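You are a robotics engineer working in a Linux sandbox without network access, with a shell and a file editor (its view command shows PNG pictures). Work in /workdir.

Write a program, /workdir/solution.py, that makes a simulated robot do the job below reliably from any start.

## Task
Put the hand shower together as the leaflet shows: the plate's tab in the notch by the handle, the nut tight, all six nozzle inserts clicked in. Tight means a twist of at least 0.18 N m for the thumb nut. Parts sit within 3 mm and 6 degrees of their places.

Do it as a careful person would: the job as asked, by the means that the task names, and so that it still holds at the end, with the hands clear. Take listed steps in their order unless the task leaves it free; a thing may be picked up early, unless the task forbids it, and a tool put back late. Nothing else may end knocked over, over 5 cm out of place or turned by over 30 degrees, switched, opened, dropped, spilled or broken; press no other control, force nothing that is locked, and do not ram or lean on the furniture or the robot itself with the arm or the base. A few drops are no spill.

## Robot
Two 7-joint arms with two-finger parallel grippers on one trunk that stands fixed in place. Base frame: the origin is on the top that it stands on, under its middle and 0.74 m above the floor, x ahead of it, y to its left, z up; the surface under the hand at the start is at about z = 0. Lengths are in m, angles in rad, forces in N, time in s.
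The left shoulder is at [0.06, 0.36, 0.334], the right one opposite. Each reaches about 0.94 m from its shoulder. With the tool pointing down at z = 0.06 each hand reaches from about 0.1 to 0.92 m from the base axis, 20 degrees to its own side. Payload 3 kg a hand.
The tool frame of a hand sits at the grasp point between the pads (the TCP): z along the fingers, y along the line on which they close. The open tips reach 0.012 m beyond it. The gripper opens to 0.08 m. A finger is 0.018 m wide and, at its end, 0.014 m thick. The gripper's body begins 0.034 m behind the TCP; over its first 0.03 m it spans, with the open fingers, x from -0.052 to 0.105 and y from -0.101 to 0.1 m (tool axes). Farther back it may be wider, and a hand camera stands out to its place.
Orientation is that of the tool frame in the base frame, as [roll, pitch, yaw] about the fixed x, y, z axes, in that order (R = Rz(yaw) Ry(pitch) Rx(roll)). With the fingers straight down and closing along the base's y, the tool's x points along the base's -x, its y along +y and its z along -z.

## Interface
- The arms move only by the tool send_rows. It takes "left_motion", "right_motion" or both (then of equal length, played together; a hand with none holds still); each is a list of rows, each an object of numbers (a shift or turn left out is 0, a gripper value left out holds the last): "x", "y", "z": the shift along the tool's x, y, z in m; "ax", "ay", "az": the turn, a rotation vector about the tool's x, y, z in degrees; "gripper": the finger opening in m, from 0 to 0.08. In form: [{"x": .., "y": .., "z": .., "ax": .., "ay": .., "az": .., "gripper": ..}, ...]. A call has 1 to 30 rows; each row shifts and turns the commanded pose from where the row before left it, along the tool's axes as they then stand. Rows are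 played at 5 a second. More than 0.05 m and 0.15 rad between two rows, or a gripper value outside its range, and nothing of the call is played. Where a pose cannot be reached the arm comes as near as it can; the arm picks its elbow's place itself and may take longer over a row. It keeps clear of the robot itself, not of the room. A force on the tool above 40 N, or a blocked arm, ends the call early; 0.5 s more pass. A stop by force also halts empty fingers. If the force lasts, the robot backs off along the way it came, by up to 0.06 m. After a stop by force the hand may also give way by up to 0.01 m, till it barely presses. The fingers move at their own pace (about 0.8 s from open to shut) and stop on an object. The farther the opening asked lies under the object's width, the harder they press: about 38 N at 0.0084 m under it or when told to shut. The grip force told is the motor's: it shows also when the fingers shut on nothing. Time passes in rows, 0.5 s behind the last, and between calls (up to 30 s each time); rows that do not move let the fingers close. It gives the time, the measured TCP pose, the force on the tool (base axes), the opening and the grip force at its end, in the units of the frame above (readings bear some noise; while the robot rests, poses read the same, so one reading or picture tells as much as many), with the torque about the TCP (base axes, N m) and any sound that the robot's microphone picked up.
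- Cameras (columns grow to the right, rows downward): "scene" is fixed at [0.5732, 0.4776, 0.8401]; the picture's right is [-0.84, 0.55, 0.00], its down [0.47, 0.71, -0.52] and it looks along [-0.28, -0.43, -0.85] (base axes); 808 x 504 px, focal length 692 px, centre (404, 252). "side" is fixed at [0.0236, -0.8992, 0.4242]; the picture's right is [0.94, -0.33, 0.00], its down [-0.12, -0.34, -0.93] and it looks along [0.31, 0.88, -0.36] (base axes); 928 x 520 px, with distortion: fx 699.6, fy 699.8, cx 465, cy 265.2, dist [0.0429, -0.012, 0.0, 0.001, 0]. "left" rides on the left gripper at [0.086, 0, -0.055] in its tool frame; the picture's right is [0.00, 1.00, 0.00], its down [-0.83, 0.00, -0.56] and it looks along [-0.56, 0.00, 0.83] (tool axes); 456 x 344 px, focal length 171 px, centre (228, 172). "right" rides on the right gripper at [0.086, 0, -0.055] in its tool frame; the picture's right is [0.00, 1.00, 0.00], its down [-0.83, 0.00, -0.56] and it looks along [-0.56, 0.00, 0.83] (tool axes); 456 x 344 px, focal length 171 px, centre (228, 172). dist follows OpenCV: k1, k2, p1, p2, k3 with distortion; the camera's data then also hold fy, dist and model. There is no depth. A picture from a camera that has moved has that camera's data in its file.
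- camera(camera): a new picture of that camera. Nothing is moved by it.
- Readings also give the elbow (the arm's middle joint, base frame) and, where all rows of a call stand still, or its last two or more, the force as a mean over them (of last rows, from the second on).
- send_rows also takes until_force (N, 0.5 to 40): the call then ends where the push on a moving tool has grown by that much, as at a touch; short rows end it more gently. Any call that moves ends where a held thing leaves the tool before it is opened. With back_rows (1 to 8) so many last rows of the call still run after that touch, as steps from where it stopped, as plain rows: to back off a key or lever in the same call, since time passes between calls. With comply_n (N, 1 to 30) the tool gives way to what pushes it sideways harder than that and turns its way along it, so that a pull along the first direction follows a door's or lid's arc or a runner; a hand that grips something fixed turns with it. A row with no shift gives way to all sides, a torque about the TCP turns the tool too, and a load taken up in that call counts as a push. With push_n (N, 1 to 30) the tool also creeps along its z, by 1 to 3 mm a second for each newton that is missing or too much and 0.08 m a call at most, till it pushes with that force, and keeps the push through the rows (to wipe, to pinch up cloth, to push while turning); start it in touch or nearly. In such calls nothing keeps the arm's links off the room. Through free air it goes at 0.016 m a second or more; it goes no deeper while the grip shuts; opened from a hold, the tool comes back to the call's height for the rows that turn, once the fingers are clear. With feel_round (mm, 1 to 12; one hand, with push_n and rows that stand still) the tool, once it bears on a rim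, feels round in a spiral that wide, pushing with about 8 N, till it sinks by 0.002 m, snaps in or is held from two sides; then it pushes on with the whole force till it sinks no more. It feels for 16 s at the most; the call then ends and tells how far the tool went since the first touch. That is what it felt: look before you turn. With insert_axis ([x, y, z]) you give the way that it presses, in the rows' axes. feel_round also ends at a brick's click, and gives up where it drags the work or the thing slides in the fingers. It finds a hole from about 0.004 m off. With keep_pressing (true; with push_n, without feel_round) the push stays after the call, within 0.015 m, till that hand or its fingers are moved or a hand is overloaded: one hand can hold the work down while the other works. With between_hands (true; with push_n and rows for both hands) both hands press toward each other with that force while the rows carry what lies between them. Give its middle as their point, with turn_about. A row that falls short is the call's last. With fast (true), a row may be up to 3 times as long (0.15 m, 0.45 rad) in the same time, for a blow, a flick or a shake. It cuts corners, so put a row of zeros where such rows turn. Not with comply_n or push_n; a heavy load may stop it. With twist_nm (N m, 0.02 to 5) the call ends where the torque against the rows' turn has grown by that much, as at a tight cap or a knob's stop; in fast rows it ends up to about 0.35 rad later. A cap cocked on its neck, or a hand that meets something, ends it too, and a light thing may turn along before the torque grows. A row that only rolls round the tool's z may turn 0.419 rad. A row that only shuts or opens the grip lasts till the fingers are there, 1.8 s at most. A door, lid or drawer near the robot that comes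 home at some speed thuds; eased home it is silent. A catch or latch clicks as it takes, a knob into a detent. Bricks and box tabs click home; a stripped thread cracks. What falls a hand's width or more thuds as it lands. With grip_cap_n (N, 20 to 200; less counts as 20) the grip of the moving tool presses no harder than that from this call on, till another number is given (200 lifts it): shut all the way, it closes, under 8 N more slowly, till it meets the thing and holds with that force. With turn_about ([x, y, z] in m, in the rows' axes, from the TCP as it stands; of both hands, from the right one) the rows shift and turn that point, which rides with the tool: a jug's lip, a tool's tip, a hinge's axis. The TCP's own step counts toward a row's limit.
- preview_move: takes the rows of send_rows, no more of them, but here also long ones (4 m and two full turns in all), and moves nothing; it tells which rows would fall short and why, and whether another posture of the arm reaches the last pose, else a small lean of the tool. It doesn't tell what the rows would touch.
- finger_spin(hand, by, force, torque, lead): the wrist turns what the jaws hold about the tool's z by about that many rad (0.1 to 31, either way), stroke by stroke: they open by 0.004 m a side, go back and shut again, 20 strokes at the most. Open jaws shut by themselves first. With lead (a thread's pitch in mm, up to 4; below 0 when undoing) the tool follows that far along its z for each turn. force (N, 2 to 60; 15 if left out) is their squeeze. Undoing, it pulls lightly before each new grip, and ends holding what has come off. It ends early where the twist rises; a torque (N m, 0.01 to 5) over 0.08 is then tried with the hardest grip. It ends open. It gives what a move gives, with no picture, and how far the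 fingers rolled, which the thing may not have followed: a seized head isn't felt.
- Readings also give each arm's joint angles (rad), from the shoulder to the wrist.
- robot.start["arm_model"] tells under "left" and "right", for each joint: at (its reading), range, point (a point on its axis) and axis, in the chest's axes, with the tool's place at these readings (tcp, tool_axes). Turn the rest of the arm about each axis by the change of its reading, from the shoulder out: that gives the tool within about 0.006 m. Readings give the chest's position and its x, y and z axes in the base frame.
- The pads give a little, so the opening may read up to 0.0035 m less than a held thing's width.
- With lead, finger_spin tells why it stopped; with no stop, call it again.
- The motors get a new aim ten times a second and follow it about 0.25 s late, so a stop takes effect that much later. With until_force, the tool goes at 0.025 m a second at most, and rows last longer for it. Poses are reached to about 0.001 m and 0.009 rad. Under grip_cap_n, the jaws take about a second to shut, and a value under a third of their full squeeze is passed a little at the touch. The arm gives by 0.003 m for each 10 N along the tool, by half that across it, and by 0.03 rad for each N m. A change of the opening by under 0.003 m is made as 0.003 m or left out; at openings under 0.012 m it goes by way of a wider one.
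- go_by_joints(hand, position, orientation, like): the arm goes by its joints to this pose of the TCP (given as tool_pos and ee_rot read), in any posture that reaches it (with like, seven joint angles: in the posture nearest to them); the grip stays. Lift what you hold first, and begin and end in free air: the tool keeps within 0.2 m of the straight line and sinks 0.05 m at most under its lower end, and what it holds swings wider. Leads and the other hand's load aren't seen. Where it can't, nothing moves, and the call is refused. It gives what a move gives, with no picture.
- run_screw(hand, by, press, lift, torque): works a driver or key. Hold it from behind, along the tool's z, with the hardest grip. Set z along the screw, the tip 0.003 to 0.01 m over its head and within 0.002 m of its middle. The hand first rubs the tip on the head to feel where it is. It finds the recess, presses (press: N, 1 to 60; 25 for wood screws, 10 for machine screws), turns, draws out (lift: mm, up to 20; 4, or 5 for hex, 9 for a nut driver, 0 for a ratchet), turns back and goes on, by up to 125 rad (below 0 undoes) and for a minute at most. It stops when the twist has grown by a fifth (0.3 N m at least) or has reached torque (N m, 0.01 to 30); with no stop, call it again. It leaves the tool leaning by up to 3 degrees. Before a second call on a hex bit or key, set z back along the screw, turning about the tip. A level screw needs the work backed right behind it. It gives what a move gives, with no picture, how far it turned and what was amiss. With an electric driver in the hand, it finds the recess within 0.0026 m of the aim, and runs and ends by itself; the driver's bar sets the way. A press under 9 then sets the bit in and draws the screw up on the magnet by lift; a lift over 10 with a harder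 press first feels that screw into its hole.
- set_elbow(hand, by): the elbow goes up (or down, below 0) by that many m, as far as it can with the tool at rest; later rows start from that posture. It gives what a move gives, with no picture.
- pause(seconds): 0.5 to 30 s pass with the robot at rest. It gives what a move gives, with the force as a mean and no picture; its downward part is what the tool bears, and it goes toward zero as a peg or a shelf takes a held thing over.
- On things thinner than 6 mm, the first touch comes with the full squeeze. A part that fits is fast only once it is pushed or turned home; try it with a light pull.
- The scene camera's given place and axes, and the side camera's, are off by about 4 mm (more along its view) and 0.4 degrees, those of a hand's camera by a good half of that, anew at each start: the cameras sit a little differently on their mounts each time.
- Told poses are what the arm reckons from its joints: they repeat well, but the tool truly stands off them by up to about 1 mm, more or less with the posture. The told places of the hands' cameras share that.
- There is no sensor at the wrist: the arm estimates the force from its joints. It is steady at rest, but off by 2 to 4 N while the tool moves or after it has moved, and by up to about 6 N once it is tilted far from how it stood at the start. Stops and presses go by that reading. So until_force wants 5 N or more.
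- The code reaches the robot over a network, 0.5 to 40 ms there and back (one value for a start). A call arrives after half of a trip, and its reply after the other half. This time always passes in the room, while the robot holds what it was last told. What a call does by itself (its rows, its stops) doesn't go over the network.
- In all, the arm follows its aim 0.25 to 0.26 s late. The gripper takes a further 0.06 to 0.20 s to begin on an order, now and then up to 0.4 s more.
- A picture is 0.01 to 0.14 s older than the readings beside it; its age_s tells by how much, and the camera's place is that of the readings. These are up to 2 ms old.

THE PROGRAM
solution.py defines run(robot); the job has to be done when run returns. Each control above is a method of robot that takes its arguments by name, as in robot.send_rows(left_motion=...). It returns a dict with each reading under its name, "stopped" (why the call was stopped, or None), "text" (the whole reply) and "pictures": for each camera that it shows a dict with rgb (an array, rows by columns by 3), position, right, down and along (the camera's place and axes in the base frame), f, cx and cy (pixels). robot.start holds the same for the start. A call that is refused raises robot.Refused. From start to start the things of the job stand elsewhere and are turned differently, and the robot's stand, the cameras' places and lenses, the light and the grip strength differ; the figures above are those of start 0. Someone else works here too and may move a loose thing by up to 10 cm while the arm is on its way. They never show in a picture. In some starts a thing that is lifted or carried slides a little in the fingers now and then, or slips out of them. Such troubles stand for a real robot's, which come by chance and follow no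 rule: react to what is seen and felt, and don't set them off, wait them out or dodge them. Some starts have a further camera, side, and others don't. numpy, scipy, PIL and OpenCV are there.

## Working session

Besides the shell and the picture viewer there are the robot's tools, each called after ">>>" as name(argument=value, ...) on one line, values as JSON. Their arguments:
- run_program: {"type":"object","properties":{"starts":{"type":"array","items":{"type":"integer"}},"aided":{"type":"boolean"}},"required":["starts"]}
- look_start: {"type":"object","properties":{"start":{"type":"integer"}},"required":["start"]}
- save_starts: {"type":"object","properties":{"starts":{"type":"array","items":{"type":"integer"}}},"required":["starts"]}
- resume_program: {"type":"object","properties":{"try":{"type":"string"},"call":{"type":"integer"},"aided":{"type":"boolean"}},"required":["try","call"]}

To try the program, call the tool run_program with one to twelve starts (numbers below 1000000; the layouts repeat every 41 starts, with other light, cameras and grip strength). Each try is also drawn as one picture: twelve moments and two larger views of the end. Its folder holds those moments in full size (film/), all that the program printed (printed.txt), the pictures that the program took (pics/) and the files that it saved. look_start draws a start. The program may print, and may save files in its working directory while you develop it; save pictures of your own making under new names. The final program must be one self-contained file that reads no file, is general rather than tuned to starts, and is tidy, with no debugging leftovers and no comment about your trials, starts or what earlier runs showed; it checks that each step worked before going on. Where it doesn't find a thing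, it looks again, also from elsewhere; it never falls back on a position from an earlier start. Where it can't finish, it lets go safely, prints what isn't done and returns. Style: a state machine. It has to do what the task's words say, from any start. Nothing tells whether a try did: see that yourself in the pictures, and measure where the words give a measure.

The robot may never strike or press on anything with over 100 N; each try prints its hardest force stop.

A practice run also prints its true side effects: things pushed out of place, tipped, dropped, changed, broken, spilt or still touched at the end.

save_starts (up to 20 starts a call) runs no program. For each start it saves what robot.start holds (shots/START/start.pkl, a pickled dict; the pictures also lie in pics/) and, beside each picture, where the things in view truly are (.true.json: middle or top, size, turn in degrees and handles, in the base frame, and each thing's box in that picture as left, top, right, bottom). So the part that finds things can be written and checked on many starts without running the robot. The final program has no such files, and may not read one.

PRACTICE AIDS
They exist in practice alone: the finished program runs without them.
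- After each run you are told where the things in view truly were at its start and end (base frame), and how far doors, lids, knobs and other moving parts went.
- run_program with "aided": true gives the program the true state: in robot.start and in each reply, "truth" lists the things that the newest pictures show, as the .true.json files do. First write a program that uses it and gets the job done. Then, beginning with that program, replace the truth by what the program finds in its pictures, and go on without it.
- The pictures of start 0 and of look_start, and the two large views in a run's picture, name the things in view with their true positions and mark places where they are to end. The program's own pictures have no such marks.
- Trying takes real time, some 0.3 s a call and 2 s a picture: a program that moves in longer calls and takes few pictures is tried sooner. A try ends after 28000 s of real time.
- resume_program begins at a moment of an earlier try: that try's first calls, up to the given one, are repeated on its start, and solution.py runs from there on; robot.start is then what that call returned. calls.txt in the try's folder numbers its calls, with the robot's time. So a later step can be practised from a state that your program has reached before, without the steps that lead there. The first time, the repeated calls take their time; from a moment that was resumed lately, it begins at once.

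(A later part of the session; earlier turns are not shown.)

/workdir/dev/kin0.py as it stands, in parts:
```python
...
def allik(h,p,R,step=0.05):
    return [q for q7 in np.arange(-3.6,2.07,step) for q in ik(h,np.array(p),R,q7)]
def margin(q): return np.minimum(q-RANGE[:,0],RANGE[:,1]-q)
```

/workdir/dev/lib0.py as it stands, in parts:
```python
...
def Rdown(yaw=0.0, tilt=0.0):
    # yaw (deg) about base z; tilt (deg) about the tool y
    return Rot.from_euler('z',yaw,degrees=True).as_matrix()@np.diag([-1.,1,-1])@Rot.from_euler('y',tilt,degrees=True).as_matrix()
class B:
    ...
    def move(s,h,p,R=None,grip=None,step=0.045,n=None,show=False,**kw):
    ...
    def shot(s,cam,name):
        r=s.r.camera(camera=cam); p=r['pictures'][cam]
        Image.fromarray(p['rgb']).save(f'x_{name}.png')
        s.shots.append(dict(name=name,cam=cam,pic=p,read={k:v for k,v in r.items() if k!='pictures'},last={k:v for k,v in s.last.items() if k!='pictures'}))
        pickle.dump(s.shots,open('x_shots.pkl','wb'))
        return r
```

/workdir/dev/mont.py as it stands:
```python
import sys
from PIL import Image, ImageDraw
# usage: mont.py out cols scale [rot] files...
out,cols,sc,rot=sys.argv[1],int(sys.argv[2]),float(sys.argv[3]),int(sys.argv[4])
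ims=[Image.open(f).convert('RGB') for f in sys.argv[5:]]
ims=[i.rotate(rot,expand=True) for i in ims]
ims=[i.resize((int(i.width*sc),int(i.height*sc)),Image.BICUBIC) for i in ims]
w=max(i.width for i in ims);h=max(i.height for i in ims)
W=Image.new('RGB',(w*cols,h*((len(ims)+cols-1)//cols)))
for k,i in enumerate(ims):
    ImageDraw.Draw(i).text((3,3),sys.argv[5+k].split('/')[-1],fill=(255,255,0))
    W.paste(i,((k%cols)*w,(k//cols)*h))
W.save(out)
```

View /workdir/dev/m.png

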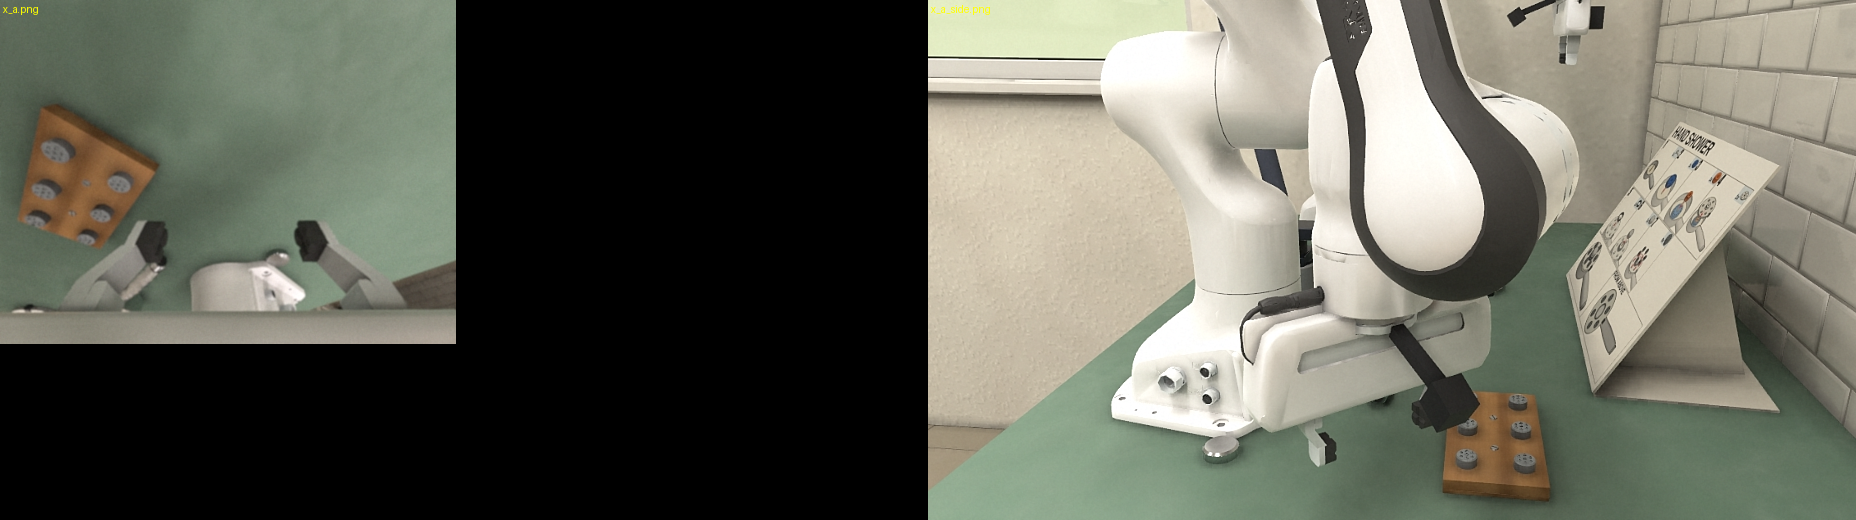

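View /workdir/dev/sc2.png

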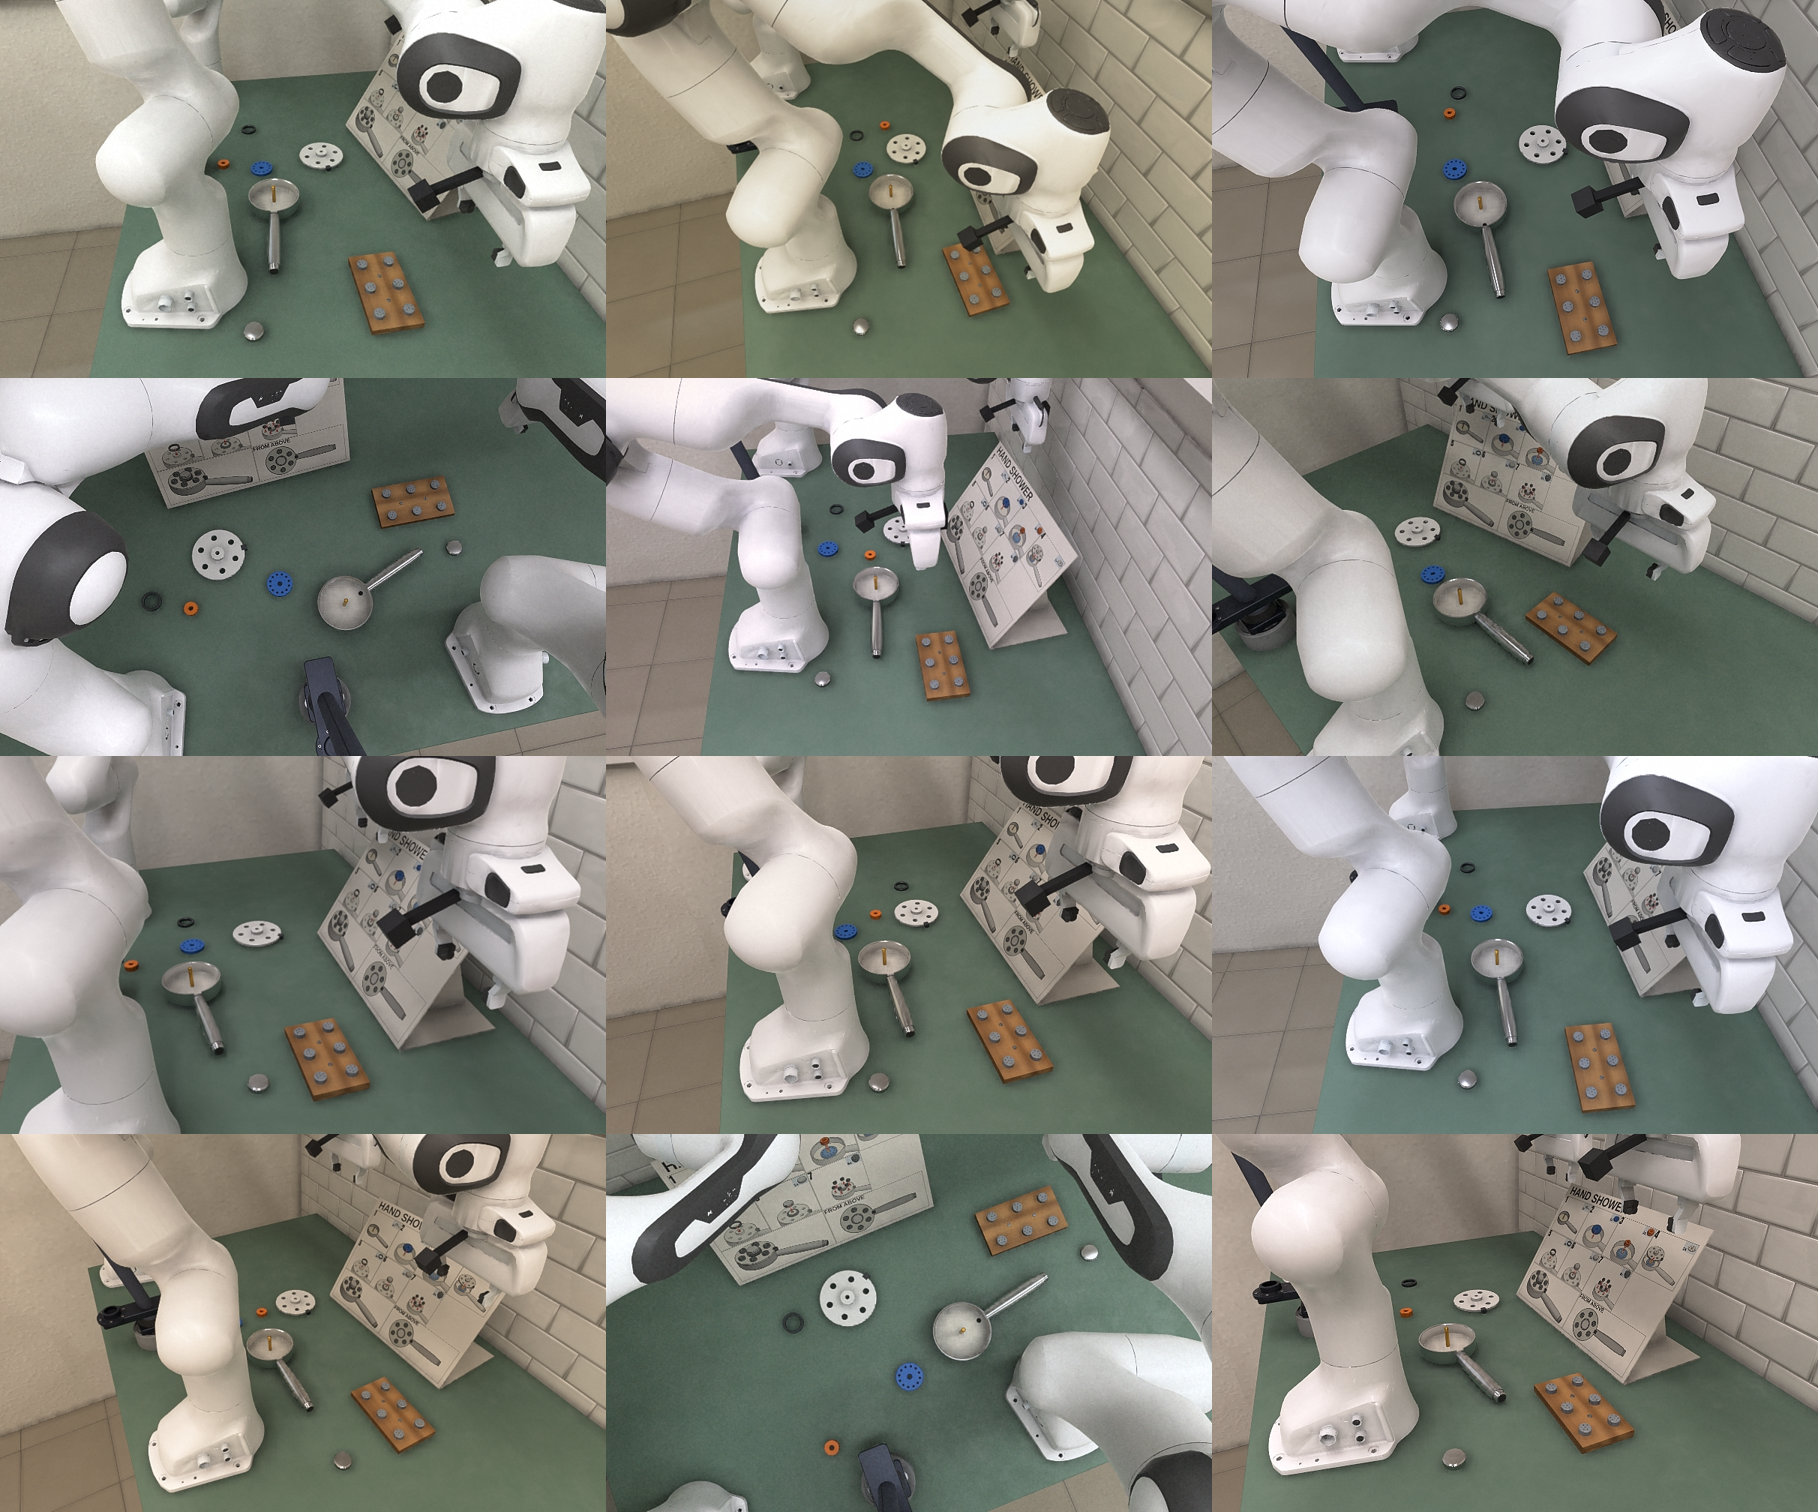

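View /workdir/dev/sc3.png

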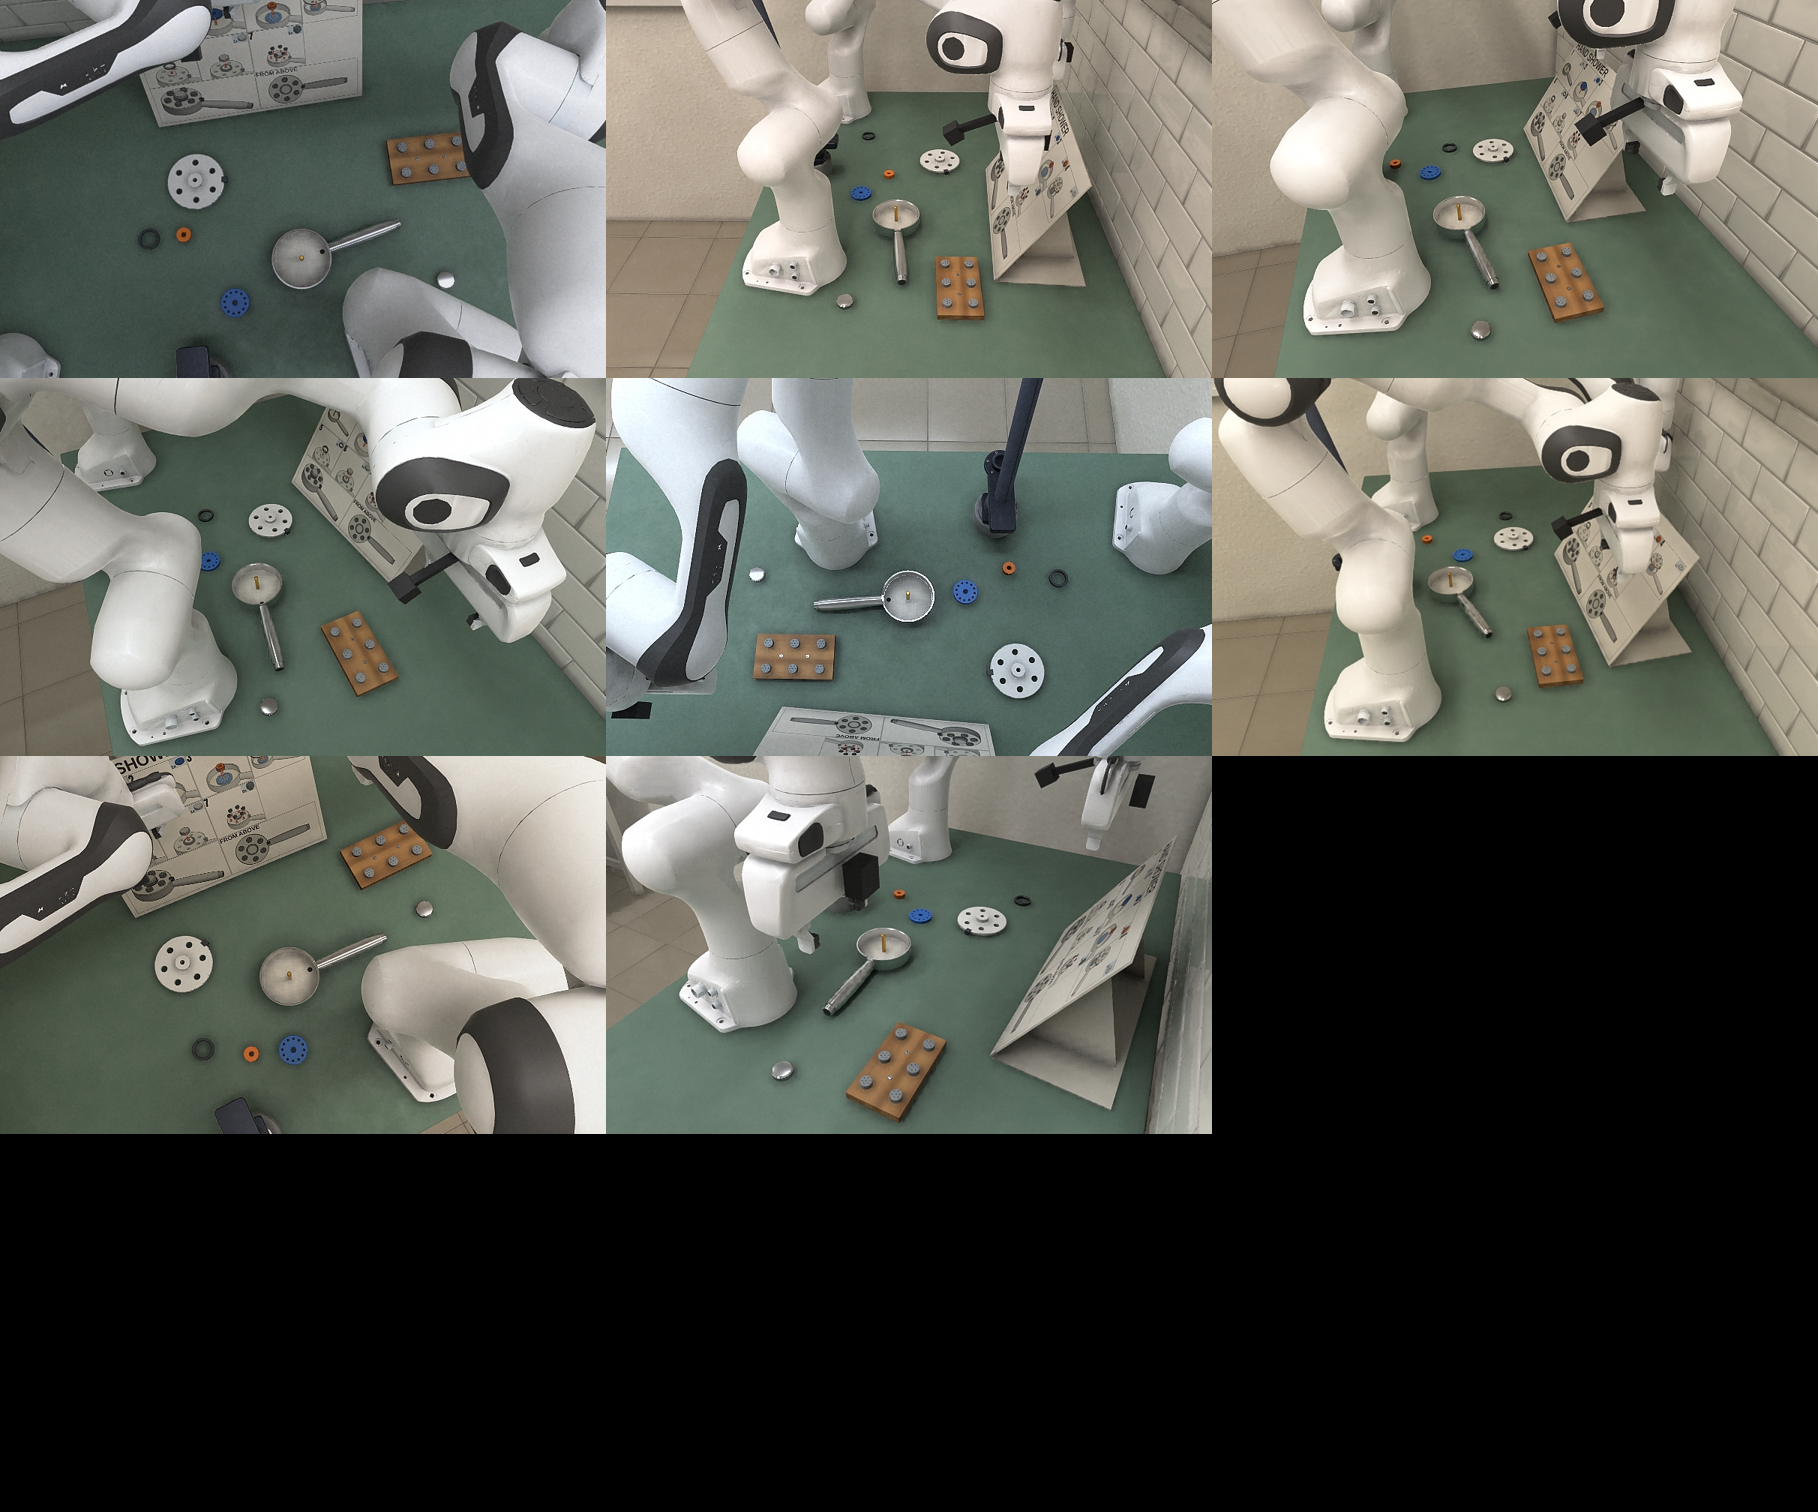

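```bash
cd /workdir; cat >> dev/lib0.py <<'E'
np.set_printoptions(precision=3,suppress=True,linewidth=200)
def eul(R): return [float(a) for a in Rot.from_matrix(R).as_euler('xyz')]
def goj(b,h,p,R,like=None):
    kw={} if like is None else dict(like=[float(a) for a in like])
    try:
        r=b.r.go_by_joints(hand=h,position=[float(a) for a in p],orientation=eul(R),**kw)
    except b.r.Refused as e:
        print('REFUSED',e); return False
    b.last=r; b.cmd[h]=(np.array(p,float),R); print('goj',p,r[h+'_joint angles'],'like',like,'err',(np.array(r[h+'_tool_pos'])-p)*1e3,r['t'],r['stopped']); return True
def go(b,h,p,R):
    q0=np.array(b.last[h+'_joint angles'])
    Q=[q for q in allik(h,p,R,0.03) if abs(q[4])<1.8 and abs(q[0])<2 and abs(q[2])<2]
    if not Q: print('no ik',p); return False
    q=min(Q,key=lambda q:q[2]**2+0.1*np.sum((q-q0)**2)+np.sum(0.05/margin(q)))
    return goj(b,h,p,R,q)
E
cat dev/lib0.py dev/kin0.py > solution.py; cat >> solution.py <<'E'
def run(robot):
    t0=time.time()
    b=B(robot)
    b.move('right',[0.35,-0.65,0.3])
    b.move('left',[0.45,0.1,0.33])
    go(b,'left',[0.36,0.1,0.3],Rdown(0,-60)); b.shot('left','cab0')
    go(b,'left',[0.36,-0.1,0.3],Rdown(0,-60)); b.shot('left','cab1')
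    go(b,'left',[0.36,0.0,0.25],Rdown(-50,-50)); b.shot('left','cab2')
    go(b,'left',[0.36,0.0,0.25],Rdown(0,0)); b.shot('left','sv0')
    go(b,'left',[0.30,0.0,0.25],Rdown(-90,0)); b.shot('left','sv1')
    go(b,'left',[0.25,0.0,0.2],Rdown(-90,0))
    go(b,'left',[0.25,0.0,0.2],Rdown(0,0))
    go(b,'left',[0.25,0.0,0.2],Rdown(90,0)); b.shot('left','sv2')
    go(b,'left',[0.22,0.0,0.15],Rdown(170,-25)); b.shot('left','post0')
    go(b,'left',[0.20,-0.1,0.15],Rdown(140,-25)); b.shot('left','post1')
    go(b,'left',[0.22,-0.05,0.15],Rdown(90,0))
    for name,p,zs in (('plate',[0.352,-0.022],(0.04,)),('body',[0.231,-0.188],(0.075,)),('disc',[0.109,-0.134],(0.025,)),('rotor',[0.137,-0.061],(0.025,)),('ring',[0.186,0.015],(0.025,))):
        for yaw in (dict(plate=(90,30,-30,-90),body=(-90,-30,30,90),disc=(100,),rotor=(120,),ring=(90,0))[name]):
            go(b,'left',p+[0.13],Rdown(yaw,0))
            for z in zs:
                if go(b,'left',p+[z],Rdown(yaw,0)): b.shot('left',f'{name}_{yaw}_{z}')
            go(b,'left',p+[0.13],Rdown(yaw,0))
    go(b,'left',[0.35,0.2,0.2],Rdown(0,0))
    go(b,'right',[0.38,-0.48,0.15],Rdown(0,0))
    for yaw in (0,-80):
        go(b,'right',[0.38,-0.48,0.10],Rdown(yaw,0))
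        go(b,'right',[0.38,-0.48,0.04],Rdown(yaw,0)); b.shot('right',f'ins_{yaw}')
        go(b,'right',[0.38,-0.48,0.10],Rdown(yaw,0))
    go(b,'right',[0.32,-0.52,0.04],Rdown(-80,0));b.shot('right',f'nut0')
    go(b,'right',[0.32,-0.52,0.10],Rdown(-20,0));b.shot('right',f'nut1')
    go(b,'right',[0.32,-0.52,0.04],Rdown(-20,0));b.shot('right',f'nut2')
    print('real',time.time()-t0)
E
```

```text
(no output)
```

>>> run_program(starts=[1], aided=true)

```text
start 1: the program ran to its end; ended at 118 s after 85 calls; force stops 0; side effects: none; picture: runs/007_start1/film.png
truly, at the start (base frame, m): shower body middle [0.227, -0.261, 0.028], turned -93.0 degrees; flow disc middle [0.109, -0.134, 0.005], turned -118.0 degrees; rotor middle [0.137, -0.061, 0.006], turned -59.0 degrees; face plate middle [0.352, -0.022, 0.01], turned -70.0 degrees; spray ring middle [0.186, 0.015, 0.004], turned -86.0 degrees; nozzle insert middle [0.349, -0.425, 0.015], turned -90.0 degrees; nozzle insert middle [0.349, -0.48, 0.015], turned -90.0 degrees; nozzle insert middle [0.349, -0.535, 0.015], turned -90.0 degrees; nozzle insert middle [0.401, -0.425, 0.015], turned -90.0 degrees; nozzle insert middle [0.401, -0.48, 0.015], turned -90.0 degrees; nozzle insert middle [0.401, -0.535, 0.015], turned -90.0 degrees; thumb nut middle [0.236, -0.49, 0.006], turned -104.0 degrees; leaflet middle [0.567, -0.185, 0.133], turned -93.0 degrees
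truly, at the end (base frame, m): shower body middle [0.227, -0.261, 0.028], turned -93.0 degrees; flow disc middle [0.109, -0.134, 0.005], turned -118.0 degrees; rotor middle [0.137, -0.061, 0.006], turned -59.0 degrees; face plate middle [0.352, -0.022, 0.01], turned -70.0 degrees; spray ring middle [0.186, 0.015, 0.004], turned -86.0 degrees; nozzle insert middle [0.349, -0.425, 0.015], turned -90.0 degrees; nozzle insert middle [0.349, -0.48, 0.015], turned -90.0 degrees; nozzle insert middle [0.349, -0.535, 0.015], turned -90.0 degrees; nozzle insert middle [0.401, -0.425, 0.015], turned -90.0 degrees; nozzle insert middle [0.401, -0.48, 0.015], turned -90.0 degrees; nozzle insert middle [0.401, -0.535, 0.015], turned -90.0 degrees; thumb nut middle [0.236, -0.49, 0.006], turned -104.0 degrees; leaflet middle [0.567, -0.185, 0.133], turned -93.0 degrees
err [-0.3 -0.6 -0.3] 88.6 None
goj [0.186, 0.015, 0.13] [1.192, -0.099, 0.03, 2.834, 0.014, 0.405, -3.499] like [ 1.284 -0.099 -0.068  2.832 -0.017  0.409 -3.48 ] err [-0.1  0.1 -0.3] 90.1 None
goj [0.186, 0.015, 0.13] [1.066, -0.099, 0.164, 2.831, 0.038, 0.41, 1.19] like [ 1.109 -0.099  0.118  2.831  0.029  0.409  1.2  ] err [ 0.2 -0.1 -0.1] 97.1 None
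goj [0.186, 0.015, 0.025] [1.244, 0.307, -0.012, 2.772, 0.054, 0.065, 1.178] like [ 1.251  0.307 -0.014  2.775  0.068  0.06   1.17 ] err [ 0.6 -0.1 -0.1] 98.5 None
goj [0.186, 0.015, 0.13] [1.272, -0.099, -0.056, 2.831, -0.016, 0.41, 1.23] like [ 1.271 -0.099 -0.054  2.832 -0.013  0.409  1.23 ] err [-0.1  0.3  0.1] 100.0 None
goj [0.35, 0.2, 0.2] [0.55, -0.445, -0.054, 2.909, -0.037, 0.677, 0.527] like [ 0.567 -0.446 -0.073  2.91  -0.05   0.677  0.54 ] err [0.1 0.2 0. ] 101.9 None
goj [0.38, -0.48, 0.15] [-0.318, -0.243, -0.045, 2.908, -0.028, 0.475, -0.344] like [-0.362 -0.241  0.003  2.907  0.002  0.476 -0.36 ] err [0.1 0.5 0. ] 103.3 None
goj [0.38, -0.48, 0.1] [-0.312, -0.042, -0.051, 2.904, -0.016, 0.278, -0.344] like [-0.369 -0.044  0.011  2.906  0.002  0.28  -0.36 ] err [ 0.3 -0.2 -0.4] 104.4 None
goj [0.38, -0.48, 0.04] [-0.326, 0.215, -0.023, 2.866, 0.037, 0.061, -0.38] like [-0.335  0.214 -0.012  2.866  0.043  0.062 -0.39 ] err [-0.2 -0.3  0. ] 105.5 None
goj [0.38, -0.48, 0.1] [-0.297, -0.045, -0.065, 2.906, -0.019, 0.279, -0.339] like [-0.369 -0.044  0.011  2.906  0.002  0.28  -0.36 ] err [0.1 0.3 0.2] 106.8 None
goj [0.38, -0.48, 0.1] [-0.363, -0.042, 0.005, 2.904, 0.0, 0.279, 1.04] like [-0.251 -0.044 -0.113  2.906 -0.018  0.28   1.05 ] err [ 0.4 -0.1 -0.2] 109.4 None
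goj [0.38, -0.48, 0.04] [-0.298, 0.216, -0.031, 2.862, 0.112, 0.063, 0.956] like [-0.299  0.215 -0.031  2.865  0.107  0.062  0.96 ] err [ 0.5 -0.2 -0.3] 110.6 None
goj [0.38, -0.48, 0.1] [-0.232, -0.045, -0.133, 2.908, -0.023, 0.279, 1.054] like [-0.251 -0.044 -0.113  2.906 -0.018  0.28   1.05 ] err [-0.3  0.   0.3] 111.9 None
goj [0.32, -0.52, 0.04] [-0.192, 0.194, -0.15, 2.916, 0.805, 0.044, 0.253] like [-0.177  0.196 -0.163  2.916  0.791  0.044  0.27 ] err [-0.5 -0.4  0.7] 113.7 None
goj [0.32, -0.52, 0.1] [0.037, -0.154, -0.705, 3.005, -0.375, 0.271, 0.045] like [ 0.05  -0.158 -0.724  3.004 -0.392  0.275  0.06 ] err [-0.1  0.  -0.3] 116.1 None
goj [0.32, -0.52, 0.04] [-0.834, 0.19, 0.094, 2.932, -0.681, 0.024, 0.291] like [-0.878  0.192  0.128  2.924 -0.734  0.036  0.33 ] err [-0.2  0.2  0. ] 118.4 None
real 87.25409841537476
```

```bash
cd /workdir; grep -n "REFUSED\|no ik" runs/007_start1/printed.txt | cut -c1-300; cd runs/007_start1; ls; python3 ../../dev/mont.py ../../dev/m.png 3 1.35 0 x_cab?.png x_sv?.png x_post?.png x_nut1.png;  python3 ../../dev/mont.py ../../dev/m2.png 3 1.35 0 x_plate_90*.png x_plate_-30*.png x_body_90* x_body_-30* x_disc* x_rotor* x_ring_90* x_ins_0* x_nut0* x_nut2*
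```

```text
3:REFUSED it found no way there; nothing moved
calls.txt
film
film.png
pics
printed.txt
solution.py
x_body_-30_0.075.png
x_body_-90_0.075.png
x_body_30_0.075.png
x_body_90_0.075.png
x_cab0.png
x_cab1.png
x_cab2.png
x_disc_100_0.025.png
x_ins_-80.png
x_ins_0.png
x_nut0.png
x_nut1.png
x_nut2.png
x_plate_-30_0.04.png
x_plate_-90_0.04.png
x_plate_30_0.04.png
x_plate_90_0.04.png
x_post0.png
x_post1.png
x_ring_0_0.025.png
x_ring_90_0.025.png
x_rotor_120_0.025.png
x_shots.pkl
x_sv0.png
x_sv1.png
x_sv2.png
```

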